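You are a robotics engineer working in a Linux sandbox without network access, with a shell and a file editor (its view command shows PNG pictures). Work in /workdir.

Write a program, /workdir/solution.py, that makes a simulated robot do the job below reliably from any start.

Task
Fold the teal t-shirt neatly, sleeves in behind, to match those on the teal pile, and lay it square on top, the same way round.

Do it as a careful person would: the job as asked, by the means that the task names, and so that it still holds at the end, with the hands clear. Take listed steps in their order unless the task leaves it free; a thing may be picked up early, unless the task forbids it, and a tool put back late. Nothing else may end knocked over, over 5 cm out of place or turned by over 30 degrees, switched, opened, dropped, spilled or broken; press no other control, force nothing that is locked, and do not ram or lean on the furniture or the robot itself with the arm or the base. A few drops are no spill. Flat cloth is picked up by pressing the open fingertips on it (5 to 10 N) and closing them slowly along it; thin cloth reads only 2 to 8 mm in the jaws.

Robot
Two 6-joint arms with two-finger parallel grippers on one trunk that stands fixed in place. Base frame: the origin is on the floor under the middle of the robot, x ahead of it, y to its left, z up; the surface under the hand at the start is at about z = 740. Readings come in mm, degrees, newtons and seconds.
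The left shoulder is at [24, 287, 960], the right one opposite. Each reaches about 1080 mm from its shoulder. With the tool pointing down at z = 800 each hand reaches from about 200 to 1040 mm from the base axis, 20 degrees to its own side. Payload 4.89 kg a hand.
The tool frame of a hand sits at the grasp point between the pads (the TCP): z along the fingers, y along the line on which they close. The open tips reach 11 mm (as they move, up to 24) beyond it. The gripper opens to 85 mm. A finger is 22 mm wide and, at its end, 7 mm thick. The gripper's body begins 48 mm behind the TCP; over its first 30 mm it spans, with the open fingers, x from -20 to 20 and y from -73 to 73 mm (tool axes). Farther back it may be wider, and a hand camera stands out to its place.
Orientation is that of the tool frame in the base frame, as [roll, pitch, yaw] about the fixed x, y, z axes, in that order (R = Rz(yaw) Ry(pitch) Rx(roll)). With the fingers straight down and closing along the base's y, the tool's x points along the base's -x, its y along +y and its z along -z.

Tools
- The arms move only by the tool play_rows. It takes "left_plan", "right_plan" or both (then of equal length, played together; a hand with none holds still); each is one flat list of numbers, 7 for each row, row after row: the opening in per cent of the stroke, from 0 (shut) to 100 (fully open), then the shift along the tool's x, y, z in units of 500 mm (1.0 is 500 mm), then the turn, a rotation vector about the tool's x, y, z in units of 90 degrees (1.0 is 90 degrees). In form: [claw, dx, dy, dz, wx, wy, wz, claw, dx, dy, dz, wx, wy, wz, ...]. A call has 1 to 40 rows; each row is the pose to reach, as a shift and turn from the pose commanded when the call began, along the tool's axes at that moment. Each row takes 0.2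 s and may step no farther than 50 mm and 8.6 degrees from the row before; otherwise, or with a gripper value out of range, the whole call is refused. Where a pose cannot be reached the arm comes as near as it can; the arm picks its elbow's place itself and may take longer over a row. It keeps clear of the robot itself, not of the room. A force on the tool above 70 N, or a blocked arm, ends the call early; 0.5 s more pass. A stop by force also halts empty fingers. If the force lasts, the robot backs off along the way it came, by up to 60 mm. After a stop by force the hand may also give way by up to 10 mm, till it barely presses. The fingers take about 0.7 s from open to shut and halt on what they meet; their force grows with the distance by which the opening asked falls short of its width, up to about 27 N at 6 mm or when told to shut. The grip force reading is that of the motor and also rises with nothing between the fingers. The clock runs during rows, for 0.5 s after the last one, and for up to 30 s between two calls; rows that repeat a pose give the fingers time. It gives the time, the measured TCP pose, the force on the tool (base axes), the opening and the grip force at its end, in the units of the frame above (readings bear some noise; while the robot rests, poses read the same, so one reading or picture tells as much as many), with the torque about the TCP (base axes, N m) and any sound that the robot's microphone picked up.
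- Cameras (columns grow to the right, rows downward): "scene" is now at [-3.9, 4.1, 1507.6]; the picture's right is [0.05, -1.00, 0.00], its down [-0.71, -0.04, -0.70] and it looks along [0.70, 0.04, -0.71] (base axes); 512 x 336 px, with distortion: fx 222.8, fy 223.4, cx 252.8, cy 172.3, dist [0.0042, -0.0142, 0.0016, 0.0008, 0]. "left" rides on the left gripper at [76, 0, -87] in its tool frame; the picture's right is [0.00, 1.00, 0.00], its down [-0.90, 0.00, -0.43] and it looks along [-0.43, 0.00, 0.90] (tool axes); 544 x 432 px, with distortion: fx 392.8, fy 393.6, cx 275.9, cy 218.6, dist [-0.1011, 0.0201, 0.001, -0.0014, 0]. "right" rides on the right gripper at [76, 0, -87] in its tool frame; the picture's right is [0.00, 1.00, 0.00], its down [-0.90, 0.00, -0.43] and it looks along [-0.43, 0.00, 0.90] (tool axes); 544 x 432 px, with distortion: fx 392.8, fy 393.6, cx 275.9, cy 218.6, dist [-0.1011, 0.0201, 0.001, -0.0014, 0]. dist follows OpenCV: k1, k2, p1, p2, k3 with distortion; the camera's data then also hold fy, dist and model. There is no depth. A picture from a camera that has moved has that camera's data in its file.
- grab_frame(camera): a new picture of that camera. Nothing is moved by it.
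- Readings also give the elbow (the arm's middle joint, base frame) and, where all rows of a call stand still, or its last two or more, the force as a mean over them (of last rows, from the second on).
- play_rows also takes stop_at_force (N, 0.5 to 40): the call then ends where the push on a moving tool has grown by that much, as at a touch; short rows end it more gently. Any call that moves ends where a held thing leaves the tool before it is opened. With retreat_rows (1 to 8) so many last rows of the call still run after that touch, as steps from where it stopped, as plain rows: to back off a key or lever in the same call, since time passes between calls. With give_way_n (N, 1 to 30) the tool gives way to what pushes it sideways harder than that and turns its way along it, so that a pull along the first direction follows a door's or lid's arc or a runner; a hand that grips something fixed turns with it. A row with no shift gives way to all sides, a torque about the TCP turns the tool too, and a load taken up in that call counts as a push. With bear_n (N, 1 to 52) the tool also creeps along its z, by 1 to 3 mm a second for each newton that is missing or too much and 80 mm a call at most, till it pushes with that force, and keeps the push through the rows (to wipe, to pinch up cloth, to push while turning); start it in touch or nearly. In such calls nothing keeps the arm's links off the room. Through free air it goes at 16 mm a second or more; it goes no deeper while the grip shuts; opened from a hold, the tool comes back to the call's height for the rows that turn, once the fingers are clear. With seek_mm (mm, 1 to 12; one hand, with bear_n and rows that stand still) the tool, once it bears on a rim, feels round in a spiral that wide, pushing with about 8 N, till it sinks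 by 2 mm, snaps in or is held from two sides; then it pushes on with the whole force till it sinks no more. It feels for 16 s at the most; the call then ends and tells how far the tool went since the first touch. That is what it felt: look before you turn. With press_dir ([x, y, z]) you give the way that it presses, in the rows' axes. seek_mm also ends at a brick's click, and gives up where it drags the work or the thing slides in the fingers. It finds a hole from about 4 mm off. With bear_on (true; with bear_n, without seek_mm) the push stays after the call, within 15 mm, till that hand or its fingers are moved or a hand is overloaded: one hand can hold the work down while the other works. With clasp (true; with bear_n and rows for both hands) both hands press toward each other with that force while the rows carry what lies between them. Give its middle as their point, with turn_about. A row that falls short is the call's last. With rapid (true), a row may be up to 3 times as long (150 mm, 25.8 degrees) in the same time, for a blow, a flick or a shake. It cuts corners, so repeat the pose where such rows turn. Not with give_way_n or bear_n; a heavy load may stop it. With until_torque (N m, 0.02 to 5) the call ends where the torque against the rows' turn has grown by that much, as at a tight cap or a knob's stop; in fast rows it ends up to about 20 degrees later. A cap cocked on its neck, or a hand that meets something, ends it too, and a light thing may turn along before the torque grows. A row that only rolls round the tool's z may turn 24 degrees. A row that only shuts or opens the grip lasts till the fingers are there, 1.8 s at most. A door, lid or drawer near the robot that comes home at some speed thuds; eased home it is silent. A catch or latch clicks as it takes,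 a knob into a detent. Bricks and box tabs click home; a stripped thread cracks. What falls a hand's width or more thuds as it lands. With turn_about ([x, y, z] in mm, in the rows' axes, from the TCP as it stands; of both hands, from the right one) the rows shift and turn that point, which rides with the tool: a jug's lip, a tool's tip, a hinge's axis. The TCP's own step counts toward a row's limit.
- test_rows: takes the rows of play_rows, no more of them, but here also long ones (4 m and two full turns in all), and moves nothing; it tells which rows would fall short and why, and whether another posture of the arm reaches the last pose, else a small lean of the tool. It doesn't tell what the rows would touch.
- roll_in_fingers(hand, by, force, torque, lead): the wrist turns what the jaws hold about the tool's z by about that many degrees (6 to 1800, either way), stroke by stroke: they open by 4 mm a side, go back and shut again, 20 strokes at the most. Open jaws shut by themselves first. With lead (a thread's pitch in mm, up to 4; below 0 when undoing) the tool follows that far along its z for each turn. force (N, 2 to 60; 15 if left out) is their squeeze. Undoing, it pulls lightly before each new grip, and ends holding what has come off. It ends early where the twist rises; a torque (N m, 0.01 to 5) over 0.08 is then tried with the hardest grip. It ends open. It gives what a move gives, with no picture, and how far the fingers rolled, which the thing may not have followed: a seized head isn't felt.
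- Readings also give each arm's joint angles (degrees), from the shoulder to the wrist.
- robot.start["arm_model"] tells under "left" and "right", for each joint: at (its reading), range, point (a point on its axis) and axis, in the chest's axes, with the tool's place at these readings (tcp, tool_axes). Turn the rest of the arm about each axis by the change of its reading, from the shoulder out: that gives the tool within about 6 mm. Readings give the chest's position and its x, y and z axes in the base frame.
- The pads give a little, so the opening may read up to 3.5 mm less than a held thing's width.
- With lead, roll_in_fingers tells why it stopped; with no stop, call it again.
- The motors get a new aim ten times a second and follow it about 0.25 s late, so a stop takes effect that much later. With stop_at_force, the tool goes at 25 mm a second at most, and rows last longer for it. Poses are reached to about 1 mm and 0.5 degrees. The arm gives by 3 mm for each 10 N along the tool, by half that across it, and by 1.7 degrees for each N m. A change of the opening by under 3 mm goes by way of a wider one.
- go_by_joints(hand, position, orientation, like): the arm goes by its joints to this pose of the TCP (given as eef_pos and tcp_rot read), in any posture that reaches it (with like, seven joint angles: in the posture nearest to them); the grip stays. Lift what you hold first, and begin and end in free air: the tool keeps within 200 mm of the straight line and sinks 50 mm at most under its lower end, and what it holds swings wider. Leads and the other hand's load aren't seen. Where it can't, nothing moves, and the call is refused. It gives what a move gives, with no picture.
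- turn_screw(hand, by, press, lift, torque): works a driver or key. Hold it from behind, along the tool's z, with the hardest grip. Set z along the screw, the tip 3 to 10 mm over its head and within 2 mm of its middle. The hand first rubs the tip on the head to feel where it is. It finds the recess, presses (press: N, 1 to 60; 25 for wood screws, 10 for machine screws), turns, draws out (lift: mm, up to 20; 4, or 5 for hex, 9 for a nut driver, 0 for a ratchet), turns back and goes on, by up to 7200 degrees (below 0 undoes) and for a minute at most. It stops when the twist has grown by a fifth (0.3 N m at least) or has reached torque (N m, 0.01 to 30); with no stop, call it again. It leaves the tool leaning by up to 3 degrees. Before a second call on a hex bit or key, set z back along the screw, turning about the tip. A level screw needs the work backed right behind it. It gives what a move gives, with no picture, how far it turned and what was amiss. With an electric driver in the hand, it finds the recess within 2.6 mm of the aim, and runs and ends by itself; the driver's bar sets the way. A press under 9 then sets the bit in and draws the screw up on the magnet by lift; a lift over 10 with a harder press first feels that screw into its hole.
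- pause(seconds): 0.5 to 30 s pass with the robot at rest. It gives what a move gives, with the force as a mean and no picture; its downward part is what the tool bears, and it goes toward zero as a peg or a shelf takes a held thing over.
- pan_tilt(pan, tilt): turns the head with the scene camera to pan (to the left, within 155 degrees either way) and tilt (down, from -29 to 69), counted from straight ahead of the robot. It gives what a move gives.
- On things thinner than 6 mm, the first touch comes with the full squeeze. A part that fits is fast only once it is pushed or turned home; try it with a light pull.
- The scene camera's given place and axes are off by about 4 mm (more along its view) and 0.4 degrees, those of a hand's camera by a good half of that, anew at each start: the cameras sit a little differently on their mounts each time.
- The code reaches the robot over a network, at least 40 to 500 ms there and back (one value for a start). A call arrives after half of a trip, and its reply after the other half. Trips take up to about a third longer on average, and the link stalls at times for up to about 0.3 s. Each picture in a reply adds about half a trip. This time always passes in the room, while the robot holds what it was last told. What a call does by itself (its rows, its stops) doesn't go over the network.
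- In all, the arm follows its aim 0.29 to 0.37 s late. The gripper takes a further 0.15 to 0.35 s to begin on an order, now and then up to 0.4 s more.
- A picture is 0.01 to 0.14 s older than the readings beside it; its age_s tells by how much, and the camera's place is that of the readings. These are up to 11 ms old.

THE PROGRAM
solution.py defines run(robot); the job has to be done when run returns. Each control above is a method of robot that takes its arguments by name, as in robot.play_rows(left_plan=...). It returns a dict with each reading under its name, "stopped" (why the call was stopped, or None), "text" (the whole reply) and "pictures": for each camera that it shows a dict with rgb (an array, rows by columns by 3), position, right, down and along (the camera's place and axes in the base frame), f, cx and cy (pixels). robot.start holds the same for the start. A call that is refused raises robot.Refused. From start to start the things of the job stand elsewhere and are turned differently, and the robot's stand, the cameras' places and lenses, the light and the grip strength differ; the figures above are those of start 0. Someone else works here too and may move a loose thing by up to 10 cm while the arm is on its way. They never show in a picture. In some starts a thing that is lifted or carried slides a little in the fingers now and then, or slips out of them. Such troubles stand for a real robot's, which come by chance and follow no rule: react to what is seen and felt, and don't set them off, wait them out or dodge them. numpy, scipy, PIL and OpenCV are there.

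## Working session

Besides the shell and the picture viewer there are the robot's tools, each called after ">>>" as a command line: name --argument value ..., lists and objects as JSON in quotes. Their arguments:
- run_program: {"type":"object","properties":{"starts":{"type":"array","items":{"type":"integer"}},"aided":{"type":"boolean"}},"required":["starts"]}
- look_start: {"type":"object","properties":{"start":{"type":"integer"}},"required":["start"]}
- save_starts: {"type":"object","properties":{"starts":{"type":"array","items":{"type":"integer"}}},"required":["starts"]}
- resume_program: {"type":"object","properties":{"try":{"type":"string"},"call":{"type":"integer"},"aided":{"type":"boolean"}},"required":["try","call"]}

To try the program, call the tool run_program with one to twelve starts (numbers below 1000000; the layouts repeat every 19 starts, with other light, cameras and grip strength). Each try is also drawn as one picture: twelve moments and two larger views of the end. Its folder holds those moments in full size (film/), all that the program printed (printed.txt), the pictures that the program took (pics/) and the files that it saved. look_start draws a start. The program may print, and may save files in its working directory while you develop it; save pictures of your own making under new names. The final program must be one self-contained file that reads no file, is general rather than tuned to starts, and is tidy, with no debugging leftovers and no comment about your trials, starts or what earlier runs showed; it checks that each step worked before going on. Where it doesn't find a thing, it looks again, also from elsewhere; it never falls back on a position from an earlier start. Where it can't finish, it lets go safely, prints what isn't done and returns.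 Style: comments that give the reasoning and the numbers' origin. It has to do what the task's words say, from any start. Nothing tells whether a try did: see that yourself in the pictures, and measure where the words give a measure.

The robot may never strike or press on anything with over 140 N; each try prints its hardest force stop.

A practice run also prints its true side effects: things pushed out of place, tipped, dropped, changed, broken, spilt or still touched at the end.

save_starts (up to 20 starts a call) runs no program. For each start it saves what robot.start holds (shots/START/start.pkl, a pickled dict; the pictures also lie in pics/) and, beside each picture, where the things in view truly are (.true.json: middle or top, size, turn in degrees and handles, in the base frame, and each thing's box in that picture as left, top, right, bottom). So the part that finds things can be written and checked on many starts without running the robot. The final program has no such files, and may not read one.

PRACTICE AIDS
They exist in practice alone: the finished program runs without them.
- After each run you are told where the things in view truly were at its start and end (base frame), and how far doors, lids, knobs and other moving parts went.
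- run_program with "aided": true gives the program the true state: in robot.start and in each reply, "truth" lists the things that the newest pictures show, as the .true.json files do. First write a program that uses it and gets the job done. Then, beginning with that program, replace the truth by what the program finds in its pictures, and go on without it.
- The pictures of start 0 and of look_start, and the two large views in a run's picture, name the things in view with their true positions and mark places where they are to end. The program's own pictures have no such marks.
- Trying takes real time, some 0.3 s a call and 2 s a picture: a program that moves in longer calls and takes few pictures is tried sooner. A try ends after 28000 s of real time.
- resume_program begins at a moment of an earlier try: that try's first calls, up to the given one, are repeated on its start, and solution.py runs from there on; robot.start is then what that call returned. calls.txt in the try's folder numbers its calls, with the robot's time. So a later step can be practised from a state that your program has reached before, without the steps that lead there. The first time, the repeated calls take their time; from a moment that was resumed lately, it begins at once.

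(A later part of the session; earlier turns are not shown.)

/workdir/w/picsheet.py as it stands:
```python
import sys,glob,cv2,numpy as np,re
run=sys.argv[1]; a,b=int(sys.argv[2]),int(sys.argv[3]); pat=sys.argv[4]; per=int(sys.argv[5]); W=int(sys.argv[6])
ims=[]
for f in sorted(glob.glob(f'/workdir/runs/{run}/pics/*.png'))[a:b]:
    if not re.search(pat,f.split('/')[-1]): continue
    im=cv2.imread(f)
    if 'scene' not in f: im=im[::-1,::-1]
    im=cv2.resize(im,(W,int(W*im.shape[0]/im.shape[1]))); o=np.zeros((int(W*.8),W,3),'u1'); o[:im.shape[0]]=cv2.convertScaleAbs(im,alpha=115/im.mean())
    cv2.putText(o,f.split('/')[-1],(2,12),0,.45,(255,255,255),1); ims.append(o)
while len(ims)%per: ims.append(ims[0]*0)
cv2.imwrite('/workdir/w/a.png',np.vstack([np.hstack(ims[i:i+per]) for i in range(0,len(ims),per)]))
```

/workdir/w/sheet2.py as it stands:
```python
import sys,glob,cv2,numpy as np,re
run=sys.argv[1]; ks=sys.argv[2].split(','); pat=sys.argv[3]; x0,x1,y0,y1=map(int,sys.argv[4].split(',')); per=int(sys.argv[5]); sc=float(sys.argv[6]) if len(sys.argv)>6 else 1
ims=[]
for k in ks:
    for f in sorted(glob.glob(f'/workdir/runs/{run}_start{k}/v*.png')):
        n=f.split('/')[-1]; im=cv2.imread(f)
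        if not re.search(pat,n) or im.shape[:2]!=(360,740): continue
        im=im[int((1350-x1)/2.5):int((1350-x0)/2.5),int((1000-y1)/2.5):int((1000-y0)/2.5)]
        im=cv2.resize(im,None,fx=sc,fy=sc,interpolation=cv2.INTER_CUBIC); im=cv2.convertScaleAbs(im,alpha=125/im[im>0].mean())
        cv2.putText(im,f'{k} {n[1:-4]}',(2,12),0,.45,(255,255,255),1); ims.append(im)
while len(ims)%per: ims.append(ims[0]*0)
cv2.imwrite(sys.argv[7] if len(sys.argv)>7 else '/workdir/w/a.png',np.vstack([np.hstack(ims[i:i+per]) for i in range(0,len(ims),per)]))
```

View /workdir/w/a.png

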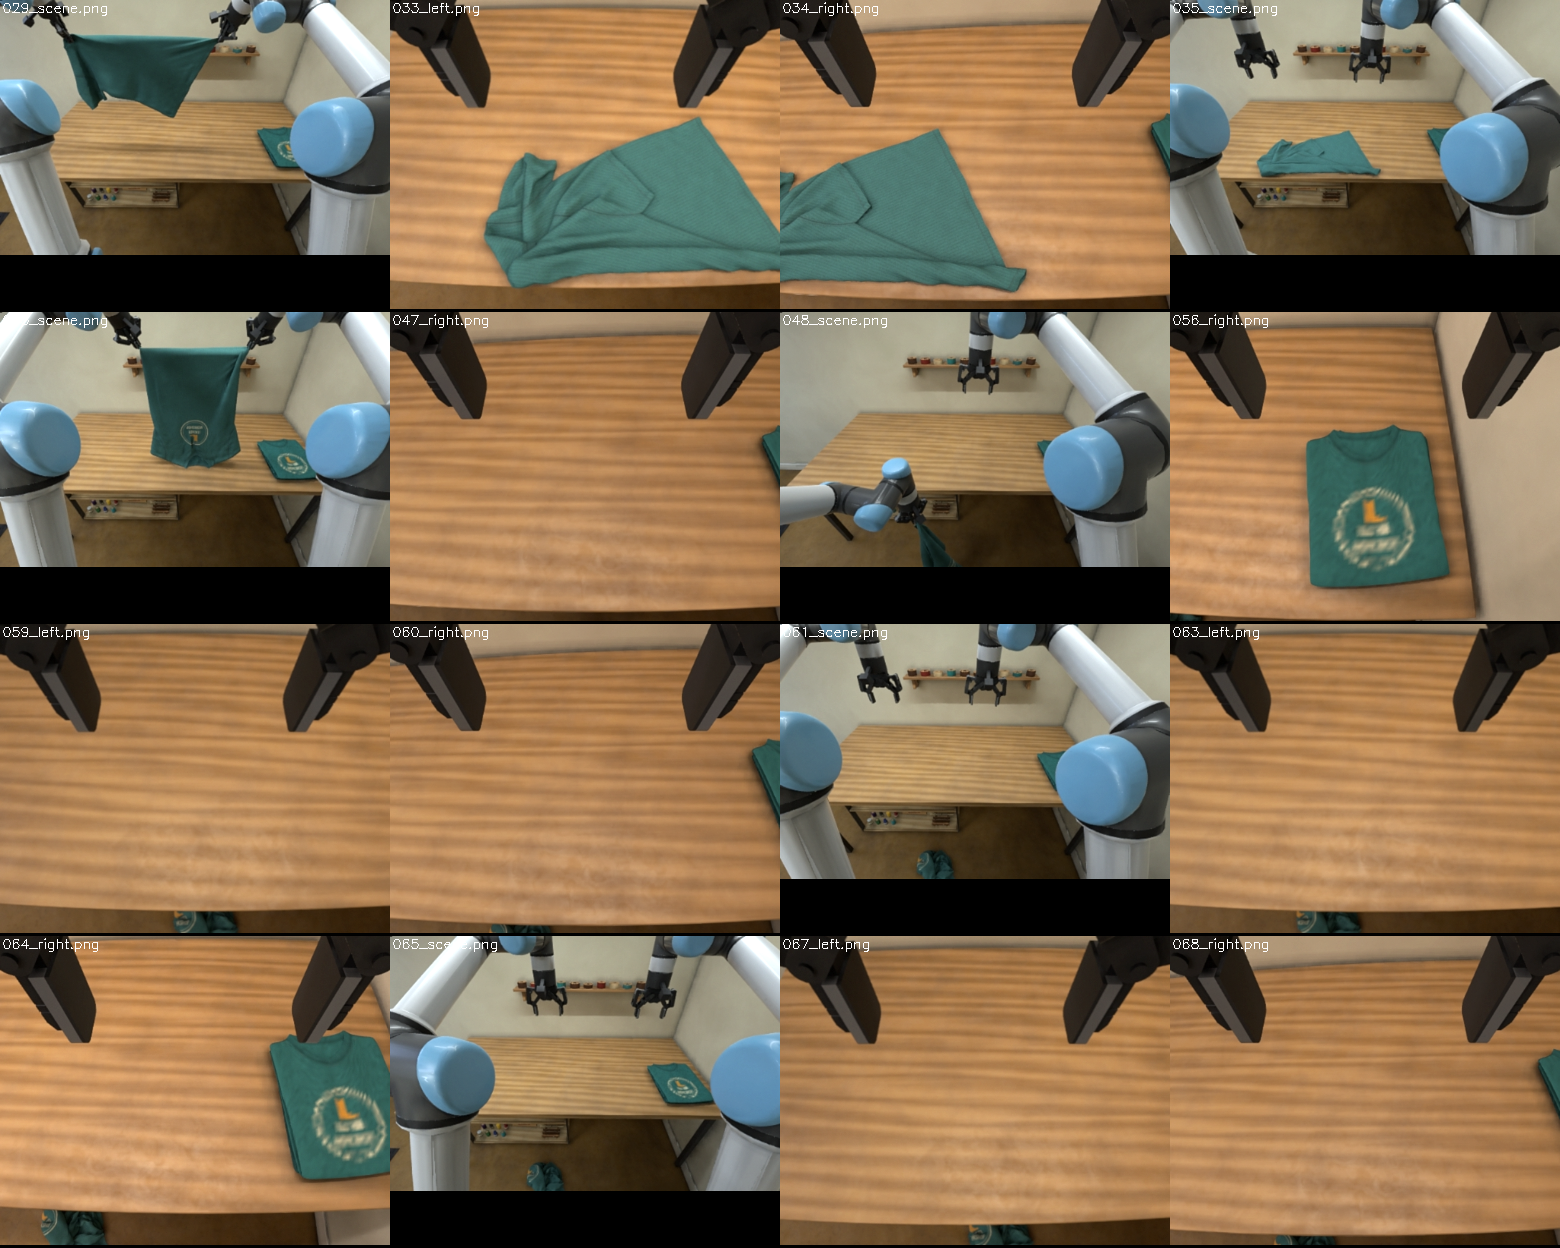

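```bash
cd /workdir; cat > w/ends.py <<'E'
import sys,glob,cv2,numpy as np
run=sys.argv[1]; ks=sys.argv[2].split(','); idx=[int(i) for i in sys.argv[3].split(',')]; per=int(sys.argv[4]); sc=float(sys.argv[5])
ims=[]
for k in ks:
    fs=sorted(glob.glob(f'/workdir/runs/{run}_start{k}/pics/*_right.png'))
    for i in idx:
        im=np.ascontiguousarray(cv2.imread(fs[i])[::-1,::-1][110:430,115:435]); im=cv2.resize(im,None,fx=sc,fy=sc,interpolation=cv2.INTER_CUBIC); im=cv2.convertScaleAbs(im,alpha=125/im.mean())
        cv2.putText(im,f'{k} {fs[i][-13:-10]}',(2,12),0,.45,(255,255,255),1); ims.append(im)
while len(ims)%per: ims.append(ims[0]*0)
cv2.imwrite('/workdir/w/a.png',np.vstack([np.hstack(ims[i:i+per]) for i in range(0,len(ims),per)]))
E
python3 w/ends.py 017 84,85,86,87,88,89,91,92,93,94,95 -1 4 1.15
```

```text
(no output)
```

View /workdir/w/a.png

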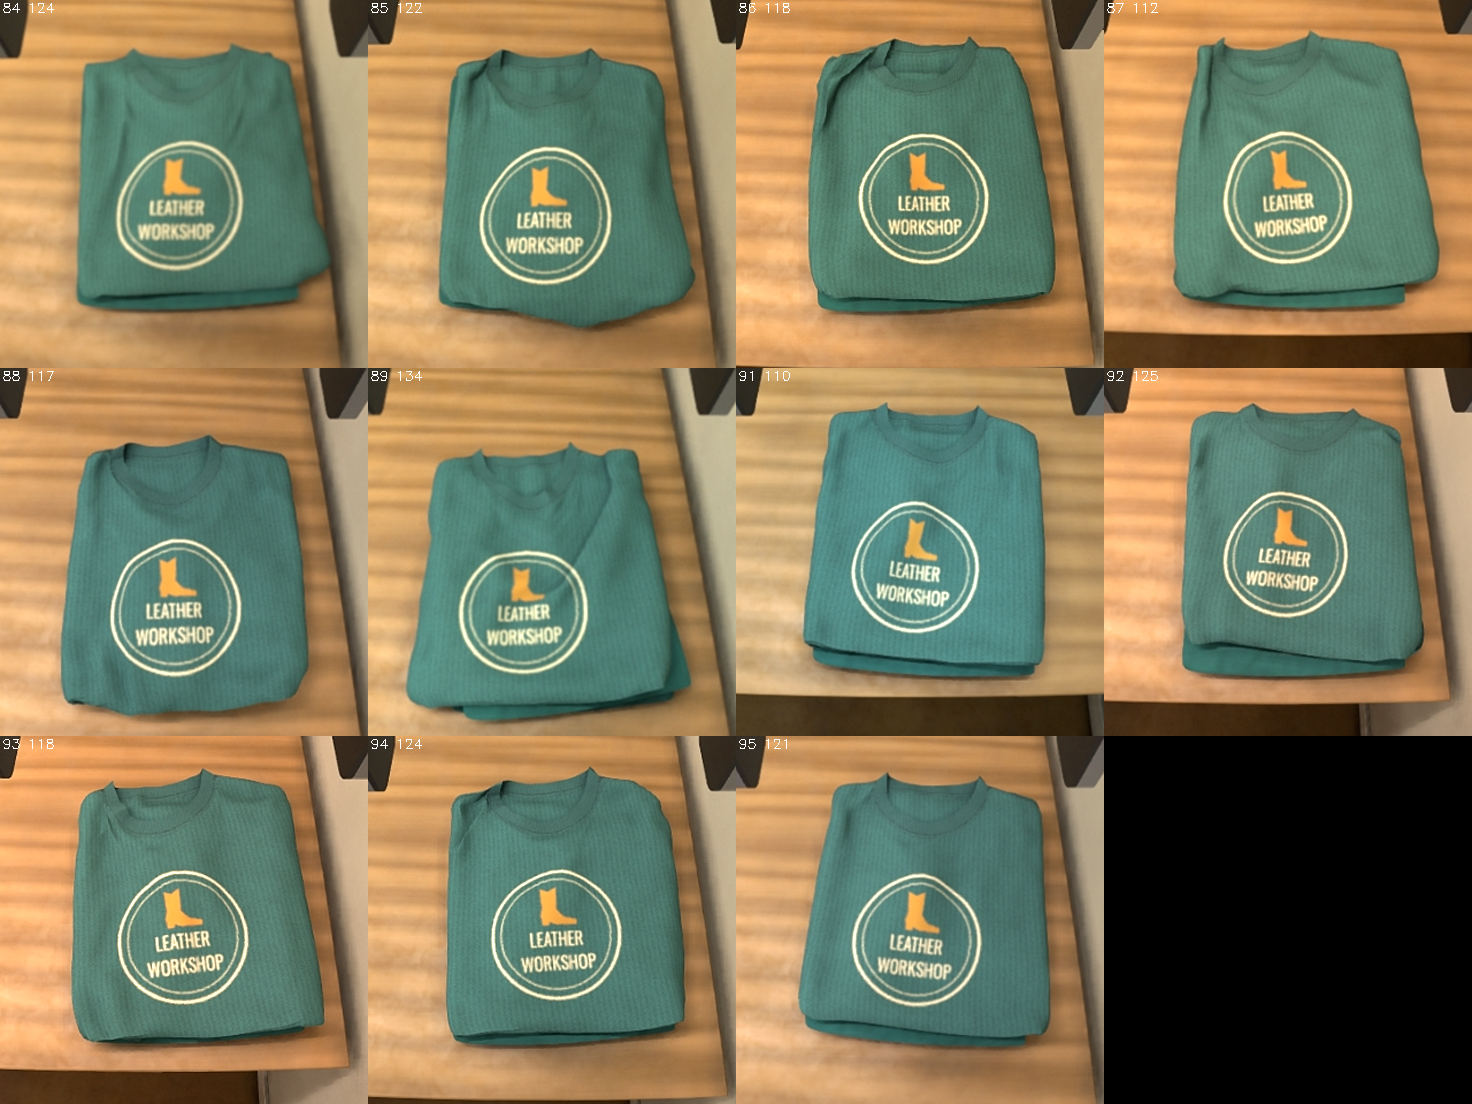

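View /workdir/runs/017_start87/film.png

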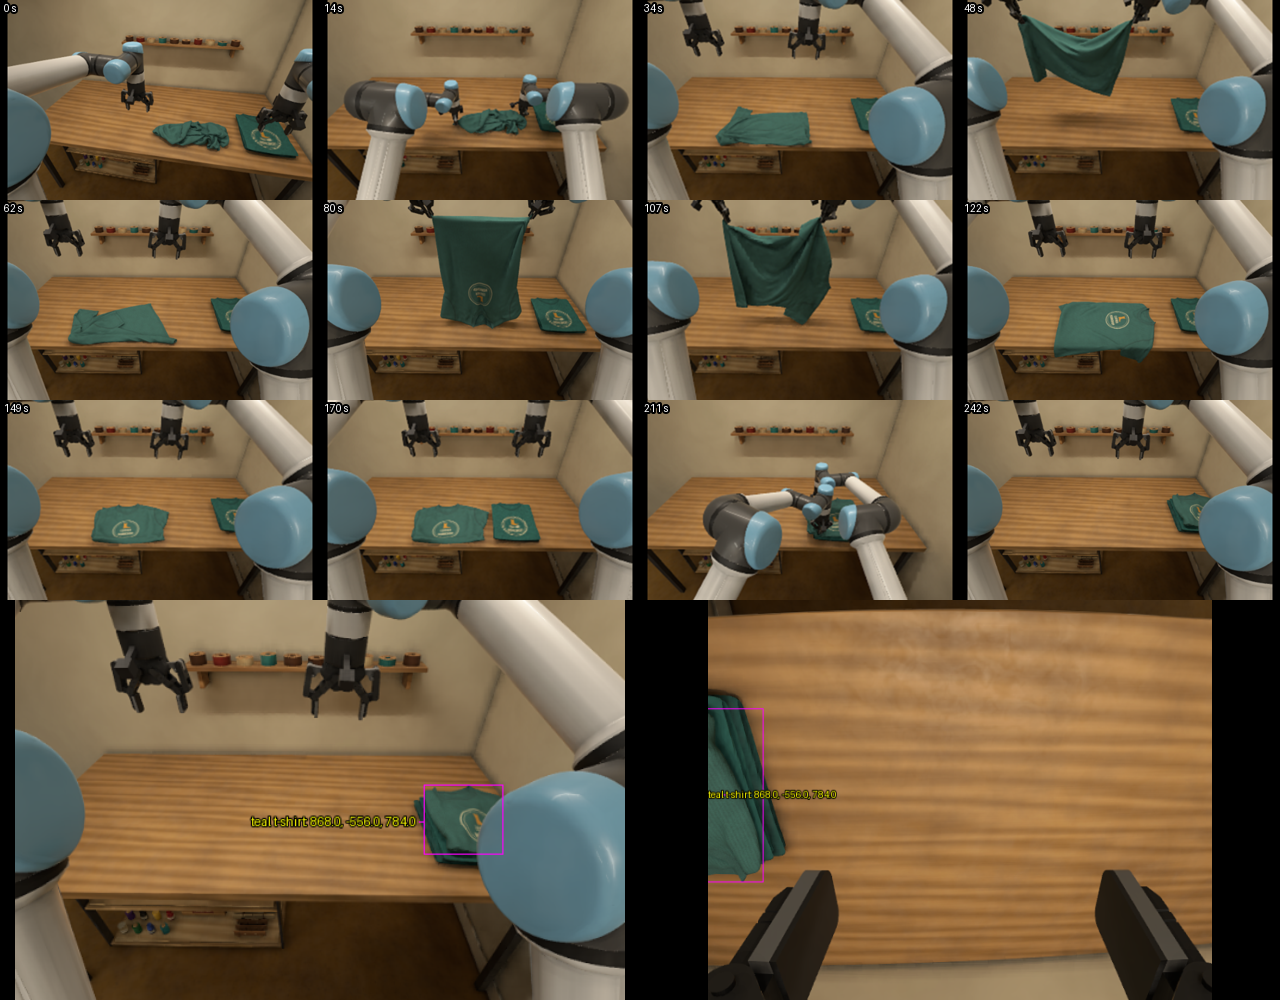

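```bash
cd /workdir; tail -32 runs/017_start89/calls.txt | tr '\n' ';'; echo; grep -h "\] pile (" runs/015_start68/log.txt | head -1; ls runs/017_start87/film runs/017_start91/film | tr '\n' ' '; python3 w/ends.py 017 89 -7,-6,-5,-4,-3,-2,-1 4 1.1; python3 - <<'E'
import cv2,numpy as np
a=cv2.imread('/workdir/w/a.png'); b=cv2.imread('/workdir/runs/017_start87/film/11_242s.png'); print(b.shape)
c=cv2.resize(b[170:300,380:520],(352,352),interpolation=cv2.INTER_CUBIC); a[352:,3*352:]=c; cv2.imwrite('/workdir/w/a.png',a)
E
```

```text
75 191.5 s play_rows;76 197.2 s play_rows;77 198.3 s play_rows;78 198.4 s grab_frame;79 202.5 s play_rows;80 207.2 s play_rows;81 210.4 s play_rows;82 214.0 s play_rows;83 218.6 s play_rows;84 219.6 s play_rows;85 219.7 s grab_frame;86 220.9 s play_rows;87 221.0 s grab_frame;88 225.7 s play_rows;89 231.3 s play_rows;90 233.3 s play_rows;91 236.5 s play_rows;92 236.6 s grab_frame;93 237.7 s play_rows;94 237.8 s grab_frame;95 242.5 s play_rows;96 245.1 s play_rows;97 247.1 s play_rows;98 250.2 s play_rows;99 250.4 s grab_frame;100 251.5 s play_rows;101 251.6 s grab_frame;102 256.4 s play_rows;103 259.0 s play_rows;104 261.1 s play_rows;105 264.3 s play_rows;106 264.4 s grab_frame;
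[3 t=3 r=5] pile (array([ 867.2, -530.5]), -1.1)
runs/017_start87/film: 00_0s.png 01_14s.png 02_34s.png 03_48s.png 04_62s.png 05_80s.png 06_107s.png 07_122s.png 08_149s.png 09_170s.png 10_211s.png 11_242s.png  runs/017_start91/film: 00_0s.png 01_14s.png 02_39s.png 03_57s.png 04_72s.png 05_85s.png 06_106s.png 07_125s.png 08_149s.png 09_182s.png 10_230s.png 11_274s.png (400, 640, 3)
```

View /workdir/w/a.png

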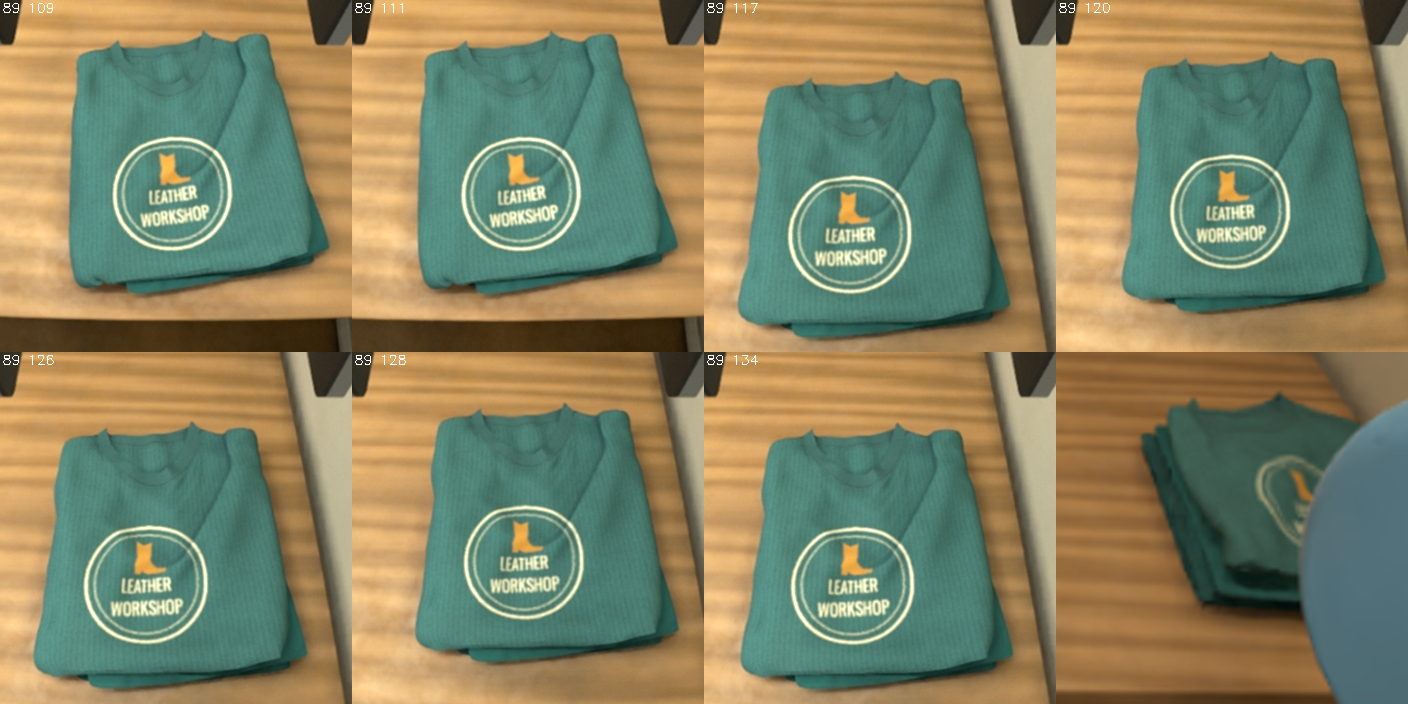

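```bash
cd /workdir; grep -l "left the tool" runs/*/replies.txt; grep -h "left the tool" runs/*/log.txt | cut -c1-140; sed -n 55,78p runs/017_start89/calls.txt | tr '\n' ';'; echo; ls runs/017_start89/pics | grep png | tail -20 | tr '\n' ' '; python3 w/picsheet.py 017_start89 -16 -6 "right" 3 520; cp w/a.png w/b.png; python3 w/sheet2.py 016 72,73,74,75,76,77,78,79,80,81,82,83 shoulder 500,1080,-350,450 7 0.66 w/c.png;  python3 w/sheet2.py 014 48,49,50,51,52,53,54,55,57,59 shoulder 500,1080,-350,450 7 0.66 w/d.png; python3 -c "
import cv2,numpy as np
cv2.imwrite('/workdir/w/c.png',np.vstack([cv2.imread('/workdir/w/c.png'),cv2.imread('/workdir/w/d.png')]))"
```

```text
runs/006_start11/replies.txt
runs/006_start9/replies.txt
runs/007_start17/replies.txt
runs/007_start20/replies.txt
runs/009_start29/replies.txt
runs/009_start33/replies.txt
runs/014_start54/replies.txt
runs/014_start58/replies.txt
[25 t=62 r=1038] stopped: stopped in row 1 (right hand): the held thing left the tool; the commanded pose is now the measured one
[23 t=52 r=858] stopped: stopped in row 8 (right hand): the held thing left the tool; the commanded pose is now the measured one
[38 t=87 r=1187] stopped: stopped in row 10 (left hand): the held thing left the tool; the commanded pose is now the measured one
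[22 t=59 r=1093] stopped: stopped in row 19 (left hand): the held thing left the tool; the commanded pose is now the measured one
[22 t=59 r=1093] SETBACK a move was stopped: stopped in row 19 (left hand): the held thing left the tool; the commanded pose is now the meas
[7 t=13 r=129] stopped: stopped in row 7 (left hand): the held thing left the tool; the commanded pose is now the measured one
[9 t=14 r=256] stopped: stopped in row 9 (right hand): the held thing left the tool; the commanded pose is now the measured one
[101 t=270 r=5502] stopped: stopped in row 3 (right hand): the held thing left the tool; the commanded pose is now the measured one
[101 t=270 r=5502] SETBACK a move was stopped: stopped in row 3 (right hand): the held thing left the tool; the commanded pose is now the me
[9 t=12 r=102] stopped: stopped in row 10 (left hand): the held thing left the tool; the commanded pose is now the measured one
[41 t=105 r=1902] stopped: stopped in row 12 (right hand): the held thing left the tool; the commanded pose is now the measured one
[41 t=105 r=1902] SETBACK a move was stopped: stopped in row 12 (right hand): the held thing left the tool; the commanded pose is now the me
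55 151.7 s play_rows;56 152.7 s play_rows;57 152.8 s grab_frame;58 152.9 s grab_frame;59 153.1 s grab_frame;60 156.1 s play_rows;61 156.2 s grab_frame;62 160.6 s play_rows;63 165.6 s play_rows;64 167.1 s play_rows;65 170.4 s play_rows;66 170.5 s grab_frame;67 172.3 s play_rows;68 172.4 s grab_frame;69 172.6 s grab_frame;70 172.8 s grab_frame;71 177.1 s play_rows;72 181.7 s play_rows;73 183.5 s play_rows;74 187.5 s play_rows;75 191.5 s play_rows;76 197.2 s play_rows;77 198.3 s play_rows;78 198.4 s grab_frame;
060_scene.png 064_left.png 065_right.png 066_scene.png 077_left.png 078_right.png 079_scene.png 081_right.png 087_right.png 089_left.png 090_right.png 091_scene.png 101_right.png 109_right.png 111_right.png 117_right.png 120_right.png 126_right.png 128_right.png 134_right.png 
```

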